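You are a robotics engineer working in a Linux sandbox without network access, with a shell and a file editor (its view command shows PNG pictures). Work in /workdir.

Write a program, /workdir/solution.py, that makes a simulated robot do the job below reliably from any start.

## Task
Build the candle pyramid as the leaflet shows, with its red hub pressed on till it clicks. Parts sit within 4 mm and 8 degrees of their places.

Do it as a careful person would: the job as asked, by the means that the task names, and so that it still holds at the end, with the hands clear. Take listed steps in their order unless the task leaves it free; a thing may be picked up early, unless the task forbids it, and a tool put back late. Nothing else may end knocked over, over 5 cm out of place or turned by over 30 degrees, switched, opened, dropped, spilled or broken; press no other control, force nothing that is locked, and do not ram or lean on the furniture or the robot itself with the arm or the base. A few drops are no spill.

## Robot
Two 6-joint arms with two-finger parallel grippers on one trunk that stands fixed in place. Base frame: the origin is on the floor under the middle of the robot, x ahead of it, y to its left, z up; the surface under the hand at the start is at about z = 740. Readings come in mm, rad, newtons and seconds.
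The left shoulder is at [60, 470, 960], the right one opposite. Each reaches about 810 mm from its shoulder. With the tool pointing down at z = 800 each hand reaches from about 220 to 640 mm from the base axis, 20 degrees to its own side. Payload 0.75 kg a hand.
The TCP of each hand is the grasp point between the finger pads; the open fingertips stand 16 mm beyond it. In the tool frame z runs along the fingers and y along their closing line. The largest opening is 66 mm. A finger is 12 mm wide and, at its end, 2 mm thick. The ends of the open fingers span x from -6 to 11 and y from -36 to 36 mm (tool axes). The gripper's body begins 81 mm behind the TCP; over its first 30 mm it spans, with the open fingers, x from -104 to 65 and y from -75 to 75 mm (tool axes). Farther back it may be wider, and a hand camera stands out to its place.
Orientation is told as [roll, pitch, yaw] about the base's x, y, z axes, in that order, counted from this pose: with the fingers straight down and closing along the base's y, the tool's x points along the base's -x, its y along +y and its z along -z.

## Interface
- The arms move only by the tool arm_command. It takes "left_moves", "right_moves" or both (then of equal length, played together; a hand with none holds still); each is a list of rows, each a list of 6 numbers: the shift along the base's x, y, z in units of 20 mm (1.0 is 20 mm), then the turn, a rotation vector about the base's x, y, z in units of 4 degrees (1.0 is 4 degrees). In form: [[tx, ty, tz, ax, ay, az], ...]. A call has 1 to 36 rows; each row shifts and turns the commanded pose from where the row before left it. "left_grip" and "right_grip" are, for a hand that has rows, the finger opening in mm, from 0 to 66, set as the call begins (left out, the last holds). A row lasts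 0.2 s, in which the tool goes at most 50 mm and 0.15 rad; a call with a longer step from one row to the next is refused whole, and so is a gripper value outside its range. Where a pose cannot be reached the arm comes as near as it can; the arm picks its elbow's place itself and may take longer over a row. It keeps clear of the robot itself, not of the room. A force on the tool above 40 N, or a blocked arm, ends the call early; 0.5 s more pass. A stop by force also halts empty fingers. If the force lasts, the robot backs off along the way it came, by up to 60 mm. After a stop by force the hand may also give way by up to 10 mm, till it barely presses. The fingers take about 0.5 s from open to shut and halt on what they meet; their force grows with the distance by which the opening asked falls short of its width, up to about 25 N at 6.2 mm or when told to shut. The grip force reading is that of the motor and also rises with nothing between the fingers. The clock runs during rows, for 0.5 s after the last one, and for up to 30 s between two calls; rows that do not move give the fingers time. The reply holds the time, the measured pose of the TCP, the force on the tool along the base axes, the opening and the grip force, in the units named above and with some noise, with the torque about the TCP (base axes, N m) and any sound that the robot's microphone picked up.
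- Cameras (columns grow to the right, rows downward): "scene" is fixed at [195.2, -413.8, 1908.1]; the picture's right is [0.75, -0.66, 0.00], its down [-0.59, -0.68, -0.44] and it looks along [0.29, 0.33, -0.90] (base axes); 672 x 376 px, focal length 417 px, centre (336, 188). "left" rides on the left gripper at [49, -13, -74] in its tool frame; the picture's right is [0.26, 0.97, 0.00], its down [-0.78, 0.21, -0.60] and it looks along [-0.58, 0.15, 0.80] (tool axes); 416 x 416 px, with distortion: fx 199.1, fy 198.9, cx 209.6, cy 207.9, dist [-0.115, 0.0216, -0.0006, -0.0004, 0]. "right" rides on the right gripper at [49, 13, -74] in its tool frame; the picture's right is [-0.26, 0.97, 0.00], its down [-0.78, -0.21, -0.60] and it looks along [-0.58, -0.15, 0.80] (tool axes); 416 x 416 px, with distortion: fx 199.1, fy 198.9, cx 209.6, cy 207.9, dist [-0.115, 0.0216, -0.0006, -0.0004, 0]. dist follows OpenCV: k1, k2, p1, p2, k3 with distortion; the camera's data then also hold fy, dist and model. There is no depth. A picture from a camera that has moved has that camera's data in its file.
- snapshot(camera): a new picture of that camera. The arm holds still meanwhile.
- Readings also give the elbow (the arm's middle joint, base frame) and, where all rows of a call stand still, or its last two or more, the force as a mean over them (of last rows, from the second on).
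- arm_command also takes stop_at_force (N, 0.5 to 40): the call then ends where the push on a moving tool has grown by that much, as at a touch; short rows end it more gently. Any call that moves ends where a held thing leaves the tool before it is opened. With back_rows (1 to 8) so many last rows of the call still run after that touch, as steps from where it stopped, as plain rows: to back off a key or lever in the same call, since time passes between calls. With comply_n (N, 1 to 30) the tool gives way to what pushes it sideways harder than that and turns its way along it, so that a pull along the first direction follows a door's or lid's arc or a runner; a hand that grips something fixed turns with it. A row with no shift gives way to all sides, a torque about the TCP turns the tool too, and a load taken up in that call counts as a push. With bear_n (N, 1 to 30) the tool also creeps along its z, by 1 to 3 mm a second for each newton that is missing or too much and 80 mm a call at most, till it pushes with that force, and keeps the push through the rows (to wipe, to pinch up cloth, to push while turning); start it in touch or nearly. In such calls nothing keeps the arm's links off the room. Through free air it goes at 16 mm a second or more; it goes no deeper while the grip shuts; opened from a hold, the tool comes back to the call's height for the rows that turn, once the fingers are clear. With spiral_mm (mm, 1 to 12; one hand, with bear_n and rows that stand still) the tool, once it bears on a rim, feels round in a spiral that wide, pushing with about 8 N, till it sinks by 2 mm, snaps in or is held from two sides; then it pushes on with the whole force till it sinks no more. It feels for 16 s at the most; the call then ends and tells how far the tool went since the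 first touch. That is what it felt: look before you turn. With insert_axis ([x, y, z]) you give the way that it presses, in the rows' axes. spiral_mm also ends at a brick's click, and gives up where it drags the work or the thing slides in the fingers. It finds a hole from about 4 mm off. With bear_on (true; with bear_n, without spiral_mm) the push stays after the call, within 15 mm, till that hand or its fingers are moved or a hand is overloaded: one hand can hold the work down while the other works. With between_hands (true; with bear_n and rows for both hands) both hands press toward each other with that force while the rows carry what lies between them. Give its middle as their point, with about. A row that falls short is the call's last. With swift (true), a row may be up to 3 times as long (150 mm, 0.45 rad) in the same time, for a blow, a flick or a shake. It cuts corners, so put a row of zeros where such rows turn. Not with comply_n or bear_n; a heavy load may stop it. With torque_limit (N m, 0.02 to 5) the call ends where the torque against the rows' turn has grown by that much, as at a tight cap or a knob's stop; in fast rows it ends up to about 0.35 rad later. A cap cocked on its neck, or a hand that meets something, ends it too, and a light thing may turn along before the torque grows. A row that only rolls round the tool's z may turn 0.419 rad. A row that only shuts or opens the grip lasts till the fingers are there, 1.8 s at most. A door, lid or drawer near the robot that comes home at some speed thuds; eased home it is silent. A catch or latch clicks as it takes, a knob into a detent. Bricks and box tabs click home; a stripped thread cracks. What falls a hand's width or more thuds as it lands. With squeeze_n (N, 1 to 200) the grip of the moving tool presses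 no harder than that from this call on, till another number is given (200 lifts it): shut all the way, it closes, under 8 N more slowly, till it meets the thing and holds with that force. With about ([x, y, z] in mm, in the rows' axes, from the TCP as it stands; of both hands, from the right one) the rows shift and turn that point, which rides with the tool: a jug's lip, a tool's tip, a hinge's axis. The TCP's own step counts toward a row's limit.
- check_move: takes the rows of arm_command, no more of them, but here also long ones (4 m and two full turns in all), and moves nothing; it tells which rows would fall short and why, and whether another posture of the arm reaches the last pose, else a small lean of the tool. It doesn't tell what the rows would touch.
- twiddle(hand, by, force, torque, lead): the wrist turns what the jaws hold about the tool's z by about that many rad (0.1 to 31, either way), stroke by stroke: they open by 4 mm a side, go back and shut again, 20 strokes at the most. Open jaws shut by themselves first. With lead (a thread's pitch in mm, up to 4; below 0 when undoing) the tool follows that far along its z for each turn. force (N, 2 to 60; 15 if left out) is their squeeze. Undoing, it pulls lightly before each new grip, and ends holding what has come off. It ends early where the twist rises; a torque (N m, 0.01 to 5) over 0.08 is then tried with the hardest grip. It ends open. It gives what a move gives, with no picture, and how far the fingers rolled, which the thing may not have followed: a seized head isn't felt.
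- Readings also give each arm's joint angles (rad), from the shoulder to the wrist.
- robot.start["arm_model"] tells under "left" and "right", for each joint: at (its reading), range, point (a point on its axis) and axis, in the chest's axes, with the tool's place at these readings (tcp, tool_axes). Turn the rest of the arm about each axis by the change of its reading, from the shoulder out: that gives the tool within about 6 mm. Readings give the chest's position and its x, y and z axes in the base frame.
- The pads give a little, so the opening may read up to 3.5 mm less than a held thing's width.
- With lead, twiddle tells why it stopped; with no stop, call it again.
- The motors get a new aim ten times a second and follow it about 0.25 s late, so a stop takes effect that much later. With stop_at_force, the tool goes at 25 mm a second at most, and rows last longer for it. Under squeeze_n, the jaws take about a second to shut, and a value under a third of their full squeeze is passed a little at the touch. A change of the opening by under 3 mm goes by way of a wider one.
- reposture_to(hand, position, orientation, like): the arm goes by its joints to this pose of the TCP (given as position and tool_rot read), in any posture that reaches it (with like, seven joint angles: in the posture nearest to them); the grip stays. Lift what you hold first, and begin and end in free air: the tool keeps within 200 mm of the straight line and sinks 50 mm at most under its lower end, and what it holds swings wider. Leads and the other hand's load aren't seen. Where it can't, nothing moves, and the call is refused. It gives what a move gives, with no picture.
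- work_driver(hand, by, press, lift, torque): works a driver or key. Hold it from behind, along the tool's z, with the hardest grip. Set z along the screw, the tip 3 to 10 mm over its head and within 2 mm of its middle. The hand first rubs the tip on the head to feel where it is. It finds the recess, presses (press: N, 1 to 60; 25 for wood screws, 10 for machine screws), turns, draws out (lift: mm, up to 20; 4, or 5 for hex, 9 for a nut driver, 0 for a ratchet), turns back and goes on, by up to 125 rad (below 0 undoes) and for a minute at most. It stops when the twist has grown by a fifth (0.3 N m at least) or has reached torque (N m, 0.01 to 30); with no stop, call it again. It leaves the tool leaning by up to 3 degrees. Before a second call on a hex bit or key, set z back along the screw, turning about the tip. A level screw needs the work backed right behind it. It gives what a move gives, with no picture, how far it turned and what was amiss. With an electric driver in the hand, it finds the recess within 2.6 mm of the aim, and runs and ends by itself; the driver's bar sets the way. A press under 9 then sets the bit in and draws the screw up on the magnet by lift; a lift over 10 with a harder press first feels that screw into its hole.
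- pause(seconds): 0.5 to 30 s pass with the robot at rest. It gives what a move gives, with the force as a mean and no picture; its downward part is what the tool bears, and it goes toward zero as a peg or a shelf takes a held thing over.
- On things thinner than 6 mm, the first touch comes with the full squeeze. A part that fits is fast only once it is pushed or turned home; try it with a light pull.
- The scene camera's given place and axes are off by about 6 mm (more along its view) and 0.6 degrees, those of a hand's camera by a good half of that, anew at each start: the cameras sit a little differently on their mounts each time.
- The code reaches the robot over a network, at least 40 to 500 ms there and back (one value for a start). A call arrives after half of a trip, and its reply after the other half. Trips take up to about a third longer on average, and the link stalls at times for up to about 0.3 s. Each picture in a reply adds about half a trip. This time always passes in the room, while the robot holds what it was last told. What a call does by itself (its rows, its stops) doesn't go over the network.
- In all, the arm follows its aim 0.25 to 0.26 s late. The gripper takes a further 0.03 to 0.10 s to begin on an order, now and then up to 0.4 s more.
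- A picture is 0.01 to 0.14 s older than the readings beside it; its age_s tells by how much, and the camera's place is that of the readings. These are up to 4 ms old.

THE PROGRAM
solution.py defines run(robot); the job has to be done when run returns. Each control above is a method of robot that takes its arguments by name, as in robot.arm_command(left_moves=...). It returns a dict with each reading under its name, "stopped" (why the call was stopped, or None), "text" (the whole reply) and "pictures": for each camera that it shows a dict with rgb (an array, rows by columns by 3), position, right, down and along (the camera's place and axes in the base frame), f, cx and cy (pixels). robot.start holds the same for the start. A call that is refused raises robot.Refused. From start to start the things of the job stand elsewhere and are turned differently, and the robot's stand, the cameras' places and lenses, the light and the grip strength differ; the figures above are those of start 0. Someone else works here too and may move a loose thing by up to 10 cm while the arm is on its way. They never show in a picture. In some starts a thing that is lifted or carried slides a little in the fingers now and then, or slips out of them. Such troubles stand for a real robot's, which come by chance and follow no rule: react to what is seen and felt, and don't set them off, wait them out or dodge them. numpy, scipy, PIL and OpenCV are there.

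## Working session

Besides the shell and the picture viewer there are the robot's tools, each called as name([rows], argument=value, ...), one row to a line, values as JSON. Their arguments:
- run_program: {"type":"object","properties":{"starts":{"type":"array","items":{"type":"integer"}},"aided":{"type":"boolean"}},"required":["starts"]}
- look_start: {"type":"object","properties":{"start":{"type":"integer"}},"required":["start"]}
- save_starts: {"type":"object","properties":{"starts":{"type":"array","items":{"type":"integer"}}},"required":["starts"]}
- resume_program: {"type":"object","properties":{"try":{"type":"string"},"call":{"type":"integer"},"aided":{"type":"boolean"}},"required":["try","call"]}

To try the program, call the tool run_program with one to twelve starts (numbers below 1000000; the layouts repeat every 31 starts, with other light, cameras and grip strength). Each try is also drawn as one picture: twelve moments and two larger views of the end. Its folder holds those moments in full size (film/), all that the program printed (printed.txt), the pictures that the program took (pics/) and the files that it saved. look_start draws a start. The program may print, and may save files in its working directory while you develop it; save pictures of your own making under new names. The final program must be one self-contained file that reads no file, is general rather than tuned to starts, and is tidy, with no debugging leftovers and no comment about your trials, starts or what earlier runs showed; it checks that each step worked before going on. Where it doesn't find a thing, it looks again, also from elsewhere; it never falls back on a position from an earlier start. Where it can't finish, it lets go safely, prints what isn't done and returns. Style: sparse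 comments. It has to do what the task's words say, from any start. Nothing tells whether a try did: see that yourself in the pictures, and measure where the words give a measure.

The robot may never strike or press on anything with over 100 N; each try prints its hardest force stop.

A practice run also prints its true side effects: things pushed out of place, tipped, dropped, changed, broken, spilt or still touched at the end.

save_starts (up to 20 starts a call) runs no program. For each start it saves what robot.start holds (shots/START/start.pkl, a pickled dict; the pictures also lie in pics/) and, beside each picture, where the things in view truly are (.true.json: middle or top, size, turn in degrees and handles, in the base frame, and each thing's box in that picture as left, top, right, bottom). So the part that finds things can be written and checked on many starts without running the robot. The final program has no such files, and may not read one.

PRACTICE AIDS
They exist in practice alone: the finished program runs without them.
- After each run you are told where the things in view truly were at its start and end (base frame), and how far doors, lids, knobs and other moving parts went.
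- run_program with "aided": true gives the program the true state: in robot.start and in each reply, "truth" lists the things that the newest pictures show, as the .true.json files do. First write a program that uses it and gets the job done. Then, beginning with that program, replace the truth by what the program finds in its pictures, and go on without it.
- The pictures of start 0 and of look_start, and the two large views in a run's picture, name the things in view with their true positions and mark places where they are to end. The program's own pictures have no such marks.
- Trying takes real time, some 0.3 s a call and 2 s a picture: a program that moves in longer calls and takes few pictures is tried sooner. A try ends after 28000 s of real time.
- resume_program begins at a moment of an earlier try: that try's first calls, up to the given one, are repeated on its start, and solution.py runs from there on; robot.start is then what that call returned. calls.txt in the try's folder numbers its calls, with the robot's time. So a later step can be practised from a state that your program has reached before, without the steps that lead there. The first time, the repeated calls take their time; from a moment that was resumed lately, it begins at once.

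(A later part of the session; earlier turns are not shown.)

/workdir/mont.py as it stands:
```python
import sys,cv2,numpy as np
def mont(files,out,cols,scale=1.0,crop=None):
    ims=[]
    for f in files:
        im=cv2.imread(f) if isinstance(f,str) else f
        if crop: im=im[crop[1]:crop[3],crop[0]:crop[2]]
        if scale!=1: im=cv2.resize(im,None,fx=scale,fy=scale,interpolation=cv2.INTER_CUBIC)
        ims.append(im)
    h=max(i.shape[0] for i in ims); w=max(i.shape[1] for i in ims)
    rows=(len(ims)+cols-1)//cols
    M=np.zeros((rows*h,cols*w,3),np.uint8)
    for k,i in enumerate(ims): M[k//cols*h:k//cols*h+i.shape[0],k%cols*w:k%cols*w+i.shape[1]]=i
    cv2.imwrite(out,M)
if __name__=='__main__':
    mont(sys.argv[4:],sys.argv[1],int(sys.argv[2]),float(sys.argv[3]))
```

```bash
cd /workdir; cat dev.py sim0.py rep.py ev1.py t19.py train.py
```

```text
import os,pickle,glob,json,sys,time
os.environ['OMP_NUM_THREADS']=os.environ['OPENBLAS_NUM_THREADS']='1'
for _f in sorted(glob.glob('/workdir/src/*.py')): exec(compile(open(_f).read(),_f,'exec'))
from mont import mont
np.set_printoptions(precision=2,suppress=True,linewidth=200)
NAMES='TABLE WOOD DARK BRASS CREAM RED GREEN RACK BLACK PALE ANY'.split()
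PAL=np.array([(128,128,128),(40,100,220),(255,0,255),(0,200,255),(170,255,255),(0,0,255),(0,200,0),(30,40,100),(0,0,0),(255,255,255),(255,128,0)],np.uint8)
def rough_table():
    axis=((np.arange(LEVELS)+0.5)/LEVELS)**2*2.8
    x=colour_features(np.stack(np.meshgrid(axis,axis,axis,indexing='ij'),-1).reshape(-1,3))
    G=[(TABLE,(0,0,-.1),(.13,.13,.4)),(WOOD,(1.15,-.8,-.45),(.25,.35,.3)),(DARK,(.5,-.3,-1.9),(.6,.5,.5)),(BRASS,(.6,-2.2,-.5),(.4,.8,.7)),(CREAM,(.15,-.55,.3),(.15,.25,.25)),
       (RED,(3,-.2,-.8),(.8,.5,.5)),(GREEN,(-1.1,-1,-.8),(.5,.5,.5)),(RACK,(1,-.6,-1.2),(.3,.35,.35)),(BLACK,(0,0,-2),(.25,.25,.7)),(PALE,(0,0,.55),(.15,.15,.15))]
    P=np.zeros((len(x),10))
    for m,mu,s in G: P[:,m]=(1+(((x-mu)/s)**2).sum(1)/6)**-4.5/np.prod(s)**.5
    P/=P.sum(1,keepdims=True)
    P[:,DARK]=P[:,BLACK]=P[:,DARK]+P[:,BLACK]
    return P.astype(np.float32)
def snaps(f):
    "list of (picture, last reading) from an exploration log"
    L=pickle.load(open(f,'rb')); out=[]; r=L[0][2]
    for e in L:
        if 'left_position' in e[2]: r=e[2]
        if e[0] in('snapshot','start'):
            for n,d in e[2]['pictures'].items():
                p=Picture(n,d); p.reading=r; p.truth=e[2].get('truth'); out.append(p)
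    for n in ('left','right','scene'):
        W=[w for w in (p.table_colour() for p in out if p.name==n) if w is not None]
        for p in out:
            if p.name==n and W: p.white=np.median(W,0)
    return out
def bgr(p): return np.ascontiguousarray(p.rgb[...,::-1].astype(np.uint8))
def seg(p): return PAL[Picture.materials.argmax(1)[p.classify(p.rgb)]]
def draw(p,outs=(),s=2,crop=None,pts=None,found=True,flip=True):
    im=cv2.resize(bgr(p),None,fx=s,fy=s,interpolation=cv2.INTER_CUBIC)
    def dot(uv,c,r=1):
        for u,v in uv: cv2.circle(im,(int(((u+.5)*s-.5)*16),int(((v+.5)*s-.5)*16)),int(r*16),c,-1,cv2.LINE_AA,4)
    for o in outs:
        dot(p.pixels(o.flat),(255,255,0),0.9)
        if found and hasattr(o,'offsets'): dot(p.pixels(o.flat+o.normals*o.offsets[0][:,None]/p.f[0])[o.strength[0]>0],(255,0,255),0.6)
    if pts is not None: dot(p.project(pts),(0,255,0),1.5)
    if crop is not None:
        u,v,r=crop; im=cv2.getRectSubPix(im,(int(2*r*s),int(2*r*s)),(float(u*s),float(v*s)))
    return cv2.rotate(im,cv2.ROTATE_180) if p.name!='scene' and flip else im
def shift_search(p,scene,idx,rng=30):
    "coarse: turn the camera so that the solids' outlines meet their colours"
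    sc=np.zeros((2*rng+1,2*rng+1)); pad=rng+4
    for k in idx:
        o=Outline(p,scene,k,5)
        for m in set(o.inner):
            if m==DARK: continue
            c=np.pad(cv2.GaussianBlur(p.chance(*((WOOD,RACK) if m in(WOOD,RACK) else (m,))),(0,0),1),pad,mode='edge'); s=o.inner==m
            for sg in (-1,1):
                for u,v in p.pixels(o.flat[s]+sg*3*o.normals[s]/p.f[0]).round().astype(int):
                    sc-=sg*c[v+pad-rng:v+pad+rng+1,u+pad-rng:u+pad+rng+1]
    v,u=np.unravel_index(sc.argmax(),sc.shape)
    c=scene[idx[0]][1].p; uv=p.project(c); a,b=p.rays([uv,uv+(u-rng,v-rng)])
    p.pose=Pose(p.pose.p,turn_onto(b,a)@p.pose.R)
def fit_cam(p,scene,idx,sched=(8,5,3,2),sig=(15,15,15,.08,.08,.08)):
    for reach in sched:
        O=[Outline(p,scene,k) for k in idx]
        for o in O: o.search(p,reach)
        for it in range(4):
            H=np.diag(1/np.array(sig)**2); g=H@p.told.twist_to(p.pose); rs=[]
            for o,k in zip(O,idx):
                r,w,J=o.misfit(p.pose,scene[k][1],p.f[0],max(0.8,reach/(1.2+it)))
                J=-J@lever(scene[k][1].p-p.pose.p); w=w*2; H+=J.T*w@J; g+=J.T@(w*r); rs+=list(r[w>0])
            p.pose=p.pose.moved(-np.linalg.solve(H,g))
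    p.cov=np.linalg.inv(H); p.outs=O; rs=np.abs(rs)
    return (rs<1).sum(),sum(len(o.points) for o in O),np.median(rs) if len(rs) else 9
def rectify(p,pose,half,px=4,centre=(0,0)):
    a=(np.arange(int(2*half*px))+.5)/px-half
    X,Y=np.meshgrid(a+centre[0],-a+centre[1])
    return np.ascontiguousarray(np.clip(p.sample(p.project(pose(np.stack([X,Y,0*X],-1)))),0,255).astype(np.uint8)[...,::-1])
def grid(im,half,px,centre=(0,0),step=10):
    im=im.copy(); n=im.shape[0]
    for a in np.arange(-400,400,step):
        u=int(round((a-centre[0]+half)*px)); v=int(round((half-(a-centre[1]))*px))
        if 0<=u<n: im[::3,u]=(255,255,0); cv2.putText(im,str(a),(u+1,12),0,.35,(255,255,0))
        if 0<=v<n: im[v,::3]=(255,255,0); cv2.putText(im,str(a),(1,v-2),0,.35,(255,255,0))
    return im
def truth_pose(t):
    return Pose([*t['centre'][:2],t['foot_top_z'][0]],rot_z(t['yaw']*DEG))
class FakeRobot:
    def __init__(s,start): s.start=start
def from_truth(E,truth,kinds=None,sig=.4):
    SH=dict(base=BASE,pillar=PILLAR,yoke=YOKE)
    for t in truth:
        k=t['name'].split()[-1].rstrip('0123456789')
        if k in SH and t['tilt']<1:
            E.bodies.append(Body(E.known,k,SH[k],truth_pose(t)*Pose([0,-18*(k=='yoke'),0]),variances((sig,sig,.2),(.05,.05,sig)if k!='pillar' else .5)))
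def replay(run,setup=from_truth,verbose=False):
    L=pickle.load(open(f'/workdir/runs/{run}/log.pkl','rb')); E=Eyes(FakeRobot(L[0][2])); E.truth=L[0][2].get('truth'); setup(E,E.truth); P=[]
    for e in L:
        if 'left_position' in e[2]:
            for a in E.arms.values(): a.read(e[2])
        if e[0] in('snapshot','start'):
            for n,d in e[2]['pictures'].items():
                t=time.time(); p=E.develop(n,d); before=p.pose; E.study(p); p.scene=E.scene(); P.append(p); p.arms={k:(a.pose,a.width,a.q) for k,a in E.arms.items()}
                p.sig=np.sqrt(np.diag(E.cameras[n].slopes()@E.known.cov@E.cameras[n].slopes().T))
                if verbose: print(len(P)-1,n,'%.2fs'%(time.time()-t),before.twist_to(p.pose)/U6,' '.join('%s:%d/%.2f/%.0f'%(getattr(b,'kind','fing')[:4],f.count,f.support,getattr(f,'surprise',-1)) for b,f in p.fits.items() if f.count))
    return E,P
U6=np.array([1,1,1,DEG,DEG,DEG])
def show(p,s=2,**k): return draw(p,[f.outline for f in p.fits.values() if f.count],s,**k)
def sheet(ims,name='a',cols=4):
    h=max(i.shape[0] for i in ims); w=max(i.shape[1] for i in ims)
    ims=[np.pad(i,((0,h-i.shape[0]),(0,w-i.shape[1]),(0,0))) for i in ims]; ims+=[0*ims[0]]*(-len(ims)%cols)
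    cv2.imwrite(f'/workdir/v/{name}.png',np.vstack([np.hstack(ims[i:i+cols]) for i in range(0,len(ims),cols)]))
def cal(run):
    T,D=pickle.load(open(f'/workdir/cal_{run}.pkl','rb')); P=[]
    for d in D:
        p=Picture.__new__(Picture); p.__dict__.update(d); p.pose=p.told=Pose(*d['pose']); p.rgb=p.rgb.astype(np.float32); P.append(p)
    return {t['name'].split()[-1]:t for t in T},P
def gam(im,g=.6): return (255*(im/255.)**g).astype(np.uint8)
def tool_of(p,h): a=p.arms[h]; return Pose(a[0],a[1])
def side(p,pose,half,px,c,step=10):
    d=p.pose.p-pose.p; z=pose.R[:,2]; n=unit(d-z*(d@z)); pl=Pose(pose.p,np.array([cross(z,n),z,n]).T)
    return grid(gam(rectify(p,pl,half,px,c),.8),half,px,c,step)
def top(p,pose,half,px,c=(0,0),step=10): return grid(gam(rectify(p,pose,half,px,c),.7),half,px,c,step)
SHAPES=[BASE,LEAFLET,YOKE,HUB,TURNTABLE,PILLAR,TREE,CANDLE,VANE,*RACKS]
def rundir(run): return glob.glob(f'/workdir/runs/{run}')[0]
def stream(run):
    f=open(rundir(run)+'/log.pks','rb'); L=[]
    while True:
        try: L.append(pickle.load(f))
        except Exception: return L
def files(run,L):
    F=sorted(glob.glob(rundir(run)+'/pics/*.png'),key=lambda f:int(os.path.basename(f).split('_')[0])); out={}
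    for n in ('left','right','scene'):
        I=[i for i,e in enumerate(L) if n in (e[2].get('pictures') or {})]; G=[f for f in F if f.endswith(n+'.png')]
        for i,f in zip(I[::-1],G[::-1]) if len(G)>=len(I) else zip(I,G): out[i,n]=f
    return out
def calls(run):
    "the calls of a run, with their pictures"
    L=[e for e in stream(run) if e[0]!='pic']; F=files(run,L)
    for i,e in enumerate(L):
        for n,d in (e[2].get('pictures') or {}).items():
            im=cv2.imread(F[i,n])
            if im is not None: d['rgb']=im[...,::-1]
    return L
def pics(run,want=None):
    "pictures of a run with the estimate of their time"
    S=stream(run); L=[e for e in S if e[0]!='pic']; out={}; F=files(run,L)
    for _,i,r in (e for e in S if e[0]=='pic'):
        if (i,r['name']) not in F or want is not None and not want(i,r): continue
        out[i,r['name']]=r
    P=[]
    for (i,n),r in out.items():
        p=Picture(n,dict(L[i][2]['pictures'][n],rgb=cv2.imread(F[i,n])[...,::-1]))
        p.i=i; p.pose=Pose(*r['pose']); p.white=r['white']; p.r=r; p.tag=r['tag']; p.truth=L[i][2].get('truth')
        p.bodies=[(k,None if s is None else SHAPES[s],Pose(*x),lost,par) for k,s,x,lost,par in r['bodies']]
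        p.solids=[(s,x) for k,s,x,lost,par in p.bodies if s and not lost]
        for a,w,q in r['arms'].values(): p.solids+=[(fingers(w),Pose(*a)),(hand_body(w),Pose(*a))]
        P.append(p)
    return P
def overlay(p,s=1,crop=None,dots=True,flip=True):
    im=cv2.resize(gam(bgr(p),.8),None,fx=s,fy=s,interpolation=cv2.INTER_CUBIC)
    for k,(n,sup,sur,x,flat) in p.r['fits'].items():
        if n and dots:
            for u,v in p.pixels(flat): cv2.circle(im,(int(((u+.5)*s-.5)*16),int(((v+.5)*s-.5)*16)),12,(255,255,0) if sup>.55 else (255,0,255),-1,cv2.LINE_AA,4)
    if crop is not None: u,v,r=crop; im=cv2.getRectSubPix(im,(int(2*r*s),int(2*r*s)),(float(u*s),float(v*s)))
    if p.name!='scene' and flip: im=cv2.rotate(im,cv2.ROTATE_180)
    cv2.putText(im,f'{p.i}{p.name[0]} {p.tag}',(2,14),0,.5,(0,255,255),1); return im
def plan(solids,name=''):
    im=np.full((330,700,3),90,np.uint8)
    for s,x in solids:
        for pc in s.pieces:
            c=x(pc.corners()); uv=np.stack([(650-c[:,1])/2,(800-c[:,0])/2],1).round().astype(np.int32); col=PAL[int(np.ravel(pc.material)[0])].tolist()
            cv2.fillConvexPoly(im,cv2.convexHull(uv),col)
    cv2.putText(im,name,(2,14),0,.5,(0,255,255),1); return im
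"offline kinematic stand-in for checking scripts"
from devrun import *
class Sim:
    class Refused(Exception): pass
    def __init__(s,n):
        s.start=pickle.load(open(f'/workdir/shots/{n}/start.pkl','rb')); 
        from lay import things
        s.start['truth']=pickle.load(open('/workdir/runs/005_start0/log.pkl','rb'))[0][2]['truth']; s.r=dict(s.start); s.t=0
        s.P={h:Pose(s.r[h+'_position'],DOWN) for h in HANDS}
    def arm_command(s,**k):
        from scipy.spatial.transform import Rotation as Rt
        for h in HANDS:
            for row in k.get(h+'_moves',[]): s.P[h]=s.P[h].moved(np.array(row)*np.repeat([20,4*DEG],3)); s.t+=.2
            s.r[h+'_position']=s.P[h].p; s.r[h+'_tool_rot']=Rt.from_matrix(s.P[h].R@DOWN).as_euler('xyz')
        s.t+=.7; s.r['stopped']=None; s.r['text']=''; return dict(s.r)
    def snapshot(s,camera):
        d=dict(s.start['pictures'][camera]); d['rgb']=d['rgb'] if camera=='scene' else d['rgb']*0+128
        if camera!='scene': C=s.P[camera]*MOUNTS[camera]; d.update(position=C.p,right=C.R[:,0],down=C.R[:,1],along=C.R[:,2])
        return dict(pictures={camera:d})
if __name__=='__main__':
    import solution; s=Sim(0); os.chdir('/tmp'); t=time.time(); solution.run(s); print(open('out.txt').read()[-2500:],s.t,time.time()-t)
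"replays the pictures of survey runs through study+discover"
from dev import *
def resurvey(run,verbose=False):
    L=calls(run); E=Eyes(FakeRobot(L[0][2])); P=[]
    for i,e in enumerate(L):
        if 'left_position' in e[2]:
            for a in E.arms.values(): a.read(e[2])
        for n,d in (e[2].get('pictures') or {}).items():
            if i==0 and n=='scene': continue
            p=E.develop(n,d); E.study(p); was=dict(p.fits); p.i=i; P.append(p)
            if i: E.discover(p,LANDMARKS if n=='scene' else COUNTS)
            p.solids=E.scene(n); p.arm_solids=p.solids[sum(not b.lost for b in E.bodies):]
            if verbose: print(i,n,' '.join('%s%s%d/%.2f'%('*'*(was.get(b) is not f),getattr(b,'kind','f')[:2],f.count,f.support) for b,f in p.fits.items() if f.count),'| unsure',' '.join(b.kind[:2]+'%.1f'%b.trust*bool(b.shape) for b in E.bodies if not b.sure))
            p.left=sum(not b.sure for b in E.bodies)
    E.truth=L[0][2]['truth']; return E,P
def score(E):
    return ' '.join(k[:2]+'%.0f'%d for k,d in ((t['name'].split()[-1],min([norm(b.pose(b.shape.centre)-t['centre']) for b in E.of_kind(t['name'].split()[-1]) if not b.lost]+[99])) for t in E.truth) if d>(40 if k=='yoke' else 12))
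def one(run):
    t=time.process_time(); E,P=resurvey(run); X=[];Y=[]
    if all(not b.lost for b in E.bodies):
      S=[(b.shape,b.pose) for b in E.bodies]
      for p in P[3:]+P[2:3]:
        sol=[(b.shape,p.fits[b].pose if b in p.fits and p.fits[b].count>30 and p.fits[b].support>.7 else b.pose) for b in E.bodies] if p.name=='scene' else S
        if p.name!='scene' and P.index(p)<6: continue
        H,W=p.rgb.shape[:2]; uv=np.stack(np.meshgrid(np.arange(W),np.arange(H)),-1).reshape(-1,2); r=p.rays(uv)
        sol=p.solids if p.name=='scene' else S+p.arm_solids
        d,o,m=cast(sol,p.pose.p,r); g=p.on_plane(uv,740)
        m[(o<0)&(g[:,0]>230)&(g[:,0]<640)&(np.abs(g[:,1]+60)<480)&(p.name!='scene')]=TABLE
        ok=np.array([s in (fingers(a.width) for a in E.arms.values()) or BLACK not in s.materials or (k==len(sol)-len(p.arm_solids)+HANDS.index(p.name) if p.name!='scene' else False) for k,(s,x) in enumerate(sol)]+[True])
        m[~ok[o]]=ANY; m=m.reshape(H,W).astype(np.uint8); 
        for k in range(10):
            e=cv2.erode((m==k).astype(np.uint8),np.ones((7,7) if k in(TABLE,BLACK,PALE) else (3,3) if k in (DARK,BRASS,RED,GREEN) else (4,4))); x=(p.rgb/p.white)[e>0]
            x=x[np.random.permutation(len(x))[:600]]; X.append(x); Y.append(np.full(len(x),k))
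      np.savez(f'/workdir/col_{run}.npz',X=np.vstack(X).astype('f4'),Y=np.concatenate(Y))
    return f"{run} {time.process_time()-t:.0f}s bad[{score(E)}] left {[p.left for p in P][3::2]} "+' '.join(b.kind[:2]+'%.1f'%b.trust*bool(b.shape) for b in E.bodies if not b.sure)
if __name__=='__main__':
    from multiprocessing import Pool
    R=[r[5:] for a in sys.argv[1:] for r in sorted(glob.glob('runs/'+a))]
    for x in Pool(2).imap(one,R): print(x)
from dev import *
for run in sorted(glob.glob(f'runs/{sys.argv[1]}')):
    run=run[5:]; S=stream(run); T=S[0][2].get('truth',[]); r=[e for e in S if e[0]=='pic'][-1][2]
    err=[]
    for t in T:
        k=t['name'].split()[-1]
        d=[Pose(*x)(SHAPES[s].centre)-t['centre'] for kk,s,x,lost,par in r['bodies'] if kk==k and not lost]
        err.append(k[:2]+'%.0f'%min([norm(x) for x in d]+[99]))
    print(run,' '.join(err),'|',' '.join(open(f'runs/{run}/out.txt').read().split('\n')[-3:]))
from dev import *
kind=sys.argv[1]; half,px,c=float(sys.argv[2]),float(sys.argv[3]),(0,float(sys.argv[4])); C=[]
for run in sys.argv[5:]:
  for run in glob.glob('runs/'+run):
    for p in pics(run[5:],lambda i,r:r['name']!='scene' and i>12):
        for k,(n,sup,sur,x,flat) in p.r['fits'].items():
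            if isinstance(k,int) and p.bodies[k][0]==kind and n>30 and sup>.5:
                X=p.bodies[k][2]; d=p.pose.p-X(p.bodies[k][1].centre); el=abs(np.arcsin(unit(d)@X.R[:,2]))
                C.append((norm(d)*(1+el**2*2),run,p,X,sup,el,p.bodies[k][1]))
C.sort(key=lambda c:c[0]); ims=[]
for d,run,p,X,sup,el,sh in C[:6]:
    im=side(p,X,half,px,c); print(run,p.i,round(d),round(sup,2),round(el/DEG))
    for pc in sh.pieces:
        if isinstance(pc,Lathe) and not pc.origin.any():
            for r,z in zip(pc.r,pc.z):
                for s in (-1,1): cv2.circle(im,(int((s*r+half)*px),int((half-z+c[1])*px)),2,(255,0,255),-1)
    ims.append(im)
sheet(ims,cols=3)
from dev import *
D=[np.load(f) for f in glob.glob('col_*.npz')]; X=np.vstack([d['X'] for d in D]); Y=np.concatenate([d['Y'] for d in D]); Y[Y==DARK]=ANY
rng=np.random.default_rng(0); rows=[]; TX=[];TY=[]
for m,K in ((TABLE,3),(WOOD,2),(BRASS,3),(CREAM,3),(RED,3),(GREEN,3),(RACK,2),(BLACK,2),(PALE,1)):
    x=X[Y==m]; n=len(x)
    if m==PALE: x=x[x.min(1)>1.0]
    x=x[rng.integers(len(x),size=20000)]; TX.append(x[:4000]); TY.append(np.full(4000,m))
    x=colour_features(x*np.exp(rng.normal(-.03,.13,(len(x),1))+rng.normal(0,.015,x.shape)))
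    o=np.argsort(x[:,2]); mu=np.array([x[c].mean(0) for c in np.array_split(o,K)]); s=np.tile(x.std(0),(K,1)); w=np.ones(K)/K
    for it in range(60):
        d=(((x[:,None]-mu)/s)**2).sum(2); r=w*(1+d/6)**-4.5/s.prod(1); r/=r.sum(1,keepdims=True); u=r*9/(6+d)
        mu=u.T@x/u.sum(0)[:,None]; s=np.sqrt(np.einsum('nk,nkd->kd',u,(x[:,None]-mu)**2)/r.sum(0)[:,None]+.03**2); w=r.mean(0)
    print(NAMES[m],n); rows+=[(m,w[k],*mu[k],*s[k]) for k in range(K)]
txt='COLOURS = [\n'+''.join('    (%s, %.2f, (%.2f, %.2f, %.2f), (%.2f, %.2f, %.2f)),\n'%(NAMES[r[0]],*r[1:]) for r in rows)+']\n'; print(txt); open('colours.txt','w').write(txt)
def table(x):
    P=np.zeros((len(x),10))
    for m,w,*r in rows: P[:,m]+=w*(1+(((x-r[:3])/r[3:])**2).sum(1)/6)**-4.5/np.prod(r[3:])
    return P/P.sum(1,keepdims=True)
TX=np.vstack(TX); TY=np.concatenate(TY); P=table(colour_features(TX)); p=Picture.__new__(Picture); p.white=np.ones(3); Q=Picture.materials[p.classify(TX)]
for m in sorted(set(TY)): print('%6s'%NAMES[m],P[TY==m].mean(0).round(2),'old %.2f'%Q[TY==m,m].mean())
```

View /workdir/start0/pics/000_scene.png

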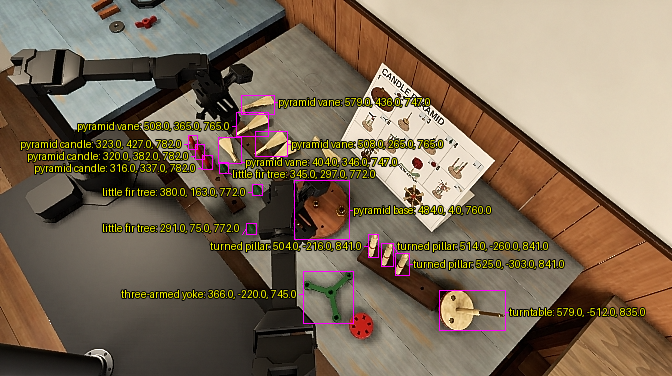

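```bash
cd /workdir; cat lay.py lay2.py | head -60; head -50 lay.txt; ls v | head -50; ls runs; cat shots/0/pics/*scene.true.json | head -80
```

```text
import json,pickle,sys
def things(s):
    T=[]
    for c in ['scene','left','right']:
        for t in json.load(open(f'shots/{s}/pics/000_{c}.true.json'))['things']:
            if not any(u['name']==t['name'] and u.get('centre')==t.get('centre') for u in T): T.append(t)
    return T
if __name__=='__main__':
  for s in range(31):
    st=pickle.load(open(f'shots/{s}/start.pkl','rb'))
    print('---',s,'cam',st['pictures']['scene']['position'].round(),'f',st['pictures']['scene']['f'],'L',st['left_position'],'R',st['right_position'],'sh',st['arm_model']['left']['point'][1],st['chest position'])
    T=things(s)
    for n in sorted(set(t['name'] for t in T)):
        print('  ',n.split()[-1],' '.join('(%d,%d,%d y%d t%d)'%(*t['centre'],t['yaw'],t['tilt']) for t in T if t['name']==n and 'centre' in t))
from lay import *
import numpy as np,cv2
from mont import mont
ims=[]
for s in range(31):
    T=things(s)
    im=np.full((300,660,3),230,np.uint8)
    def P(x,y): return (int(330-y*0.42),int(370-x*0.42))
    for t in T:
        x,y,z=t['centre']; n=t['name'].split()[-1]; a=np.radians(t['yaw'])
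        if n=='base': cv2.circle(im,P(x,y),42,(30,60,140),-1); cv2.line(im,P(x,y),P(x+100*np.cos(a),y+100*np.sin(a)),(0,0,0),1)
        if n=='tree': cv2.circle(im,P(x,y),6,(0,140,0),-1 if t['tilt']<5 else 2)
        if n=='candle': cv2.circle(im,P(x,y),3,(0,0,220),-1 if t['tilt']<5 else 1)
        if n=='pillar': cv2.circle(im,P(x,y),4,(0,150,200),-1 if t['tilt']<5 else 1)
        if n=='yoke': cv2.circle(im,P(x,y),32,(0,140,0),1)
        if n=='turntable': cv2.circle(im,P(x,y),22,(0,150,200),-1 if t['tilt']<5 else 2)
        if n=='vane': cv2.arrowedLine(im,P(x-58*np.cos(a),y-58*np.sin(a)),P(x+58*np.cos(a),y+58*np.sin(a)),(200,100,0) if t['tilt']<5 else (200,0,200),2)
    for yy in (470,-470): cv2.circle(im,P(60,yy),int(0.42*600),(150,150,150),1)
    cv2.putText(im,str(s),(5,20),0,0.7,(0,0,0),2); cv2.rectangle(im,(0,0),(659,299),(0,0,0))
    ims.append(im)
mont(ims,'v/a.png',4,0.75)
from collections import defaultdict
D=defaultdict(list)
for s in range(31):
    for t in things(s): D[(t['name'],t['tilt'],tuple(t['size']),t['centre'][2])].append(t['centre'][:2]+[t['yaw']])
for k in sorted(D):
    a=np.array(D[k]); print(k,len(a),a.min(0),a.max(0))
print([ (t['yaw']) for s in range(31) for t in things(s) if t['name']=='pyramid base'])
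--- 0 cam [ 195. -414. 1908.] f 417.4 L [394.1, 265.3, 1005.1] R [343.2, -76.7, 972.4] sh [60.0, 470.0, 0.0] [0.0, -0.0, 960.2]
   tree (380,163,772 y-178 t0) (345,297,772 y-118 t0) (291,75,772 y111 t0)
   base (484,4,760 y-85 t0)
   candle (323,427,782 y-94 t0) (320,382,782 y-94 t0) (316,337,782 y-94 t0)
   vane (579,436,747 y-12 t36) (508,365,765 y0 t2) (404,346,747 y79 t36) (508,265,765 y0 t2)
   yoke (366,-220,745 y-88 t0)
   pillar (504,-216,841 y-76 t0) (514,-260,841 y-76 t0) (525,-303,841 y-76 t0)
   turntable (579,-512,835 y41 t25)
--- 1 cam [ 263. -247. 1968.] f 475.5 L [314.2, 163.4, 1084.1] R [332.6, -117.6, 1037.5] sh [60.0, 470.0, 0.0] [-0.0, -0.1, 959.9]
   tree (426,103,772 y-95 t0) (465,467,772 y-122 t0) (669,97,772 y8 t0)
   base (501,-103,760 y-88 t0)
   candle (345,272,782 y-87 t0) (348,227,782 y-87 t0) (350,182,782 y-87 t0)
   vane (423,370,747 y-106 t36) (654,314,747 y46 t36) (558,215,765 y0 t2) (558,165,765 y0 t2)
   yoke (396,-342,745 y-96 t0)
   pillar (614,-334,841 y-108 t0) (601,-377,841 y-108 t0) (587,-420,841 y-108 t0)
   turntable (526,-612,835 y169 t25)
--- 2 cam [ 159.  -99. 1982.] f 355.9 L [356.5, 218.4, 1023.8] R [323.0, -142.5, 1041.3] sh [60.0, 470.0, 0.0] [-0.1, 0.2, 960.0]
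   tree (332,262,772 y38 t0) (240,22,772 y70 t0) (238,432,772 y-64 t0)
   base (409,-51,760 y177 t0)
   candle (239,307,782 y-85 t0) (244,262,782 y-85 t0) (248,217,782 y-85 t0)
   vane (523,428,747 y93 t36) (346,437,747 y94 t36) (483,259,765 y-3 t2) (481,209,765 y-3 t2)
   yoke (335,-269,745 y-175 t0)
   pillar (488,-278,841 y-88 t0) (489,-323,841 y-88 t0) (490,-368,841 y-88 t0)
   turntable (607,-449,835 y32 t25)
--- 3 cam [-138.  517. 1663.] f 406.2 L [433.7, 374.9, 1023.7] R [283.3, -55.9, 1036.5] sh [60.0, 470.0, 0.0] [-0.0, -0.1, 960.0]
   tree (238,12,751 y-83 t103) (562,247,772 y144 t0) (243,493,751 y132 t103)
   base (403,3,760 y97 t0)
   candle (197,360,782 y-90 t0) (197,315,782 y-90 t0) (197,270,782 y-90 t0)
   vane (409,424,765 y0 t2) (420,534,747 y-165 t36) (409,324,765 y0 t2) (275,252,747 y-85 t36)
   yoke (276,-264,745 y-78 t0)
   pillar (434,-175,841 y-91 t0) (433,-220,841 y-91 t0) (432,-265,841 y-91 t0)
   turntable (544,-250,844 y-53 t0)
--- 4 cam [ 122. -430. 1883.] f 409.6 L [352.4, 13.9, 970.7] R [409.6, -343.0, 1045.0] sh [60.0, 470.0, 0.0] [0.2, -0.0, 959.9]
   tree (310,286,772 y73 t0) (278,-268,772 y-30 t0) (400,-53,772 y25 t0)
   base (468,-200,760 y-90 t0)
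   candle (299,132,782 y-95 t0) (295,87,782 y-95 t0) (291,42,782 y-95 t0)
   vane (411,320,747 y21 t36) (686,187,747 y59 t36) (600,83,747 y-5 t36) (385,66,747 y61 t36)
   yoke (376,-446,745 y119 t0)
   pillar (546,-362,841 y-85 t0) (550,-407,841 y-85 t0) (553,-452,841 y-85 t0)
   turntable (485,-661,844 y-109 t0)
--- 5 cam [ 154. -400. 1864.] f 362.4 L [265.6, 116.4, 1086.4] R [260.7, -126.6, 1076.9] sh [60.0, 470.0, 0.0] [-0.1, 0.1, 959.8]
   tree (245,-181,772 y-114 t0) (449,360,772 y12 t0) (582,190,772 y129 t0)
   base (409,-133,760 y-88 t0)
   candle (235,262,782 y-92 t0) (233,217,782 y-92 t0) (232,172,782 y-92 t0)
   vane (531,349,747 y-80 t36) (330,250,747 y83 t36) (458,165,765 y0 t2) (535,82,747 y-17 t36)
   yoke (306,-353,745 y53 t0)
   pillar (488,-340,841 y-90 t0) (488,-385,841 y-90 t0) (488,-430,841 y-90 t0)
   turntable (702,-449,844 y121 t0)
--- 6 cam [ 134. -180. 1803.] f 358.8 L [390.2, 305.9, 1053.2] R [348.3, -43.5, 971.2] sh [60.0, 470.0, 0.0] [-0.0, -0.1, 960.0]
   tree (236,119,772 y65 t0) (342,379,772 y-160 t0) (553,335,772 y147 t0)
a.png
b.png
c.png
s5.png
s7.png
003_start0
004_start0
005_start0
006_start31
006_start33
006_start36
006_start37
007_start3
007_start40
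007_start52
008_start40
008_start52
009_start0
010_start0
010_start1
011_start5
011_start7
012_start62
012_start65
012_start66
012_start72
012_start74
012_start81
013_start109
013_start110
013_start113
013_start116
013_start118
013_start120
013_start96
013_start97
{"time_s": 0.0, "things": [{"name": "pyramid base", "centre": [484.0, 4.0, 760.0], "size": [200.0, 200.0, 40.0], "yaw": -85.0, "tilt": 0, "foot_top_z": [740.0, 780.0], "box": [294, 180, 349, 239]}, {"name": "turntable", "centre": [579.0, -512.0, 835.0], "size": [104.0, 104.0, 208.0], "yaw": 41.0, "tilt": 25, "foot_top_z": [711.0, 959.0], "box": [439, 290, 505, 330]}, {"name": "little fir tree", "centre": [380.0, 163.0, 772.0], "size": [28.0, 28.0, 64.0], "yaw": -178.0, "tilt": 0, "foot_top_z": [740.0, 804.0], "box": [252, 184, 262, 195]}, {"name": "pyramid candle", "centre": [323.0, 427.0, 782.0], "size": [14.0, 14.0, 75.0], "yaw": -94.0, "tilt": 0, "foot_top_z": [745.0, 820.0], "box": [188, 135, 197, 149]}, {"name": "little fir tree", "centre": [345.0, 297.0, 772.0], "size": [28.0, 28.0, 64.0], "yaw": -118.0, "tilt": 0, "foot_top_z": [740.0, 804.0], "box": [219, 162, 228, 173]}, {"name": "pyramid candle", "centre": [320.0, 382.0, 782.0], "size": [14.0, 14.0, 75.0], "yaw": -94.0, "tilt": 0, "foot_top_z": [745.0, 820.0], "box": [195, 144, 204, 159]}, {"name": "little fir tree", "centre": [291.0, 75.0, 772.0], "size": [28.0, 28.0, 64.0], "yaw": 111.0, "tilt": 0, "foot_top_z": [740.0, 804.0], "box": [246, 223, 256, 234]}, {"name": "pyramid candle", "centre": [316.0, 337.0, 782.0], "size": [14.0, 14.0, 75.0], "yaw": -94.0, "tilt": 0, "foot_top_z": [745.0, 820.0], "box": [202, 155, 212, 169]}, {"name": "turned pillar", "centre": [504.0, -216.0, 841.0], "size": [16.0, 16.0, 174.0], "yaw": -76.0, "tilt": 0, "foot_top_z":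 [754.0, 928.0], "box": [368, 234, 378, 257]}, {"name": "turned pillar", "centre": [514.0, -260.0, 841.0], "size": [16.0, 16.0, 174.0], "yaw": -76.0, "tilt": 0, "foot_top_z": [754.0, 928.0], "box": [381, 243, 393, 266]}, {"name": "turned pillar", "centre": [525.0, -303.0, 841.0], "size": [16.0, 16.0, 174.0], "yaw": -76.0, "tilt": 0, "foot_top_z": [754.0, 928.0], "box": [395, 253, 409, 275]}, {"name": "three-armed yoke", "centre": [366.0, -220.0, 745.0], "size": [145.0, 128.0, 10.0], "yaw": -88.0, "tilt": 0, "foot_top_z": [740.0, 750.0], "box": [303, 271, 353, 323]}, {"name": "pyramid vane", "centre": [579.0, 436.0, 747.0], "size": [116.0, 36.0, 35.0], "yaw": -12.0, "tilt": 36, "foot_top_z": [713.0, 781.0], "box": [241, 95, 274, 114]}, {"name": "pyramid vane", "centre": [508.0, 365.0, 765.0], "size": [116.0, 36.0, 35.0], "yaw": 0.0, "tilt": 2, "foot_top_z": [746.0, 784.0], "box": [236, 112, 268, 136]}, {"name": "pyramid vane", "centre": [404.0, 346.0, 747.0], "size": [116.0, 36.0, 35.0], "yaw": 79.0, "tilt": 36, "foot_top_z": [713.0, 781.0], "box": [218, 137, 241, 163]}, {"name": "pyramid vane", "centre": [508.0, 265.0, 765.0], "size": [116.0, 36.0, 35.0], "yaw": 0.0, "tilt": 2, "foot_top_z": [746.0, 784.0], "box": [255, 131, 287, 156]}]}
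```

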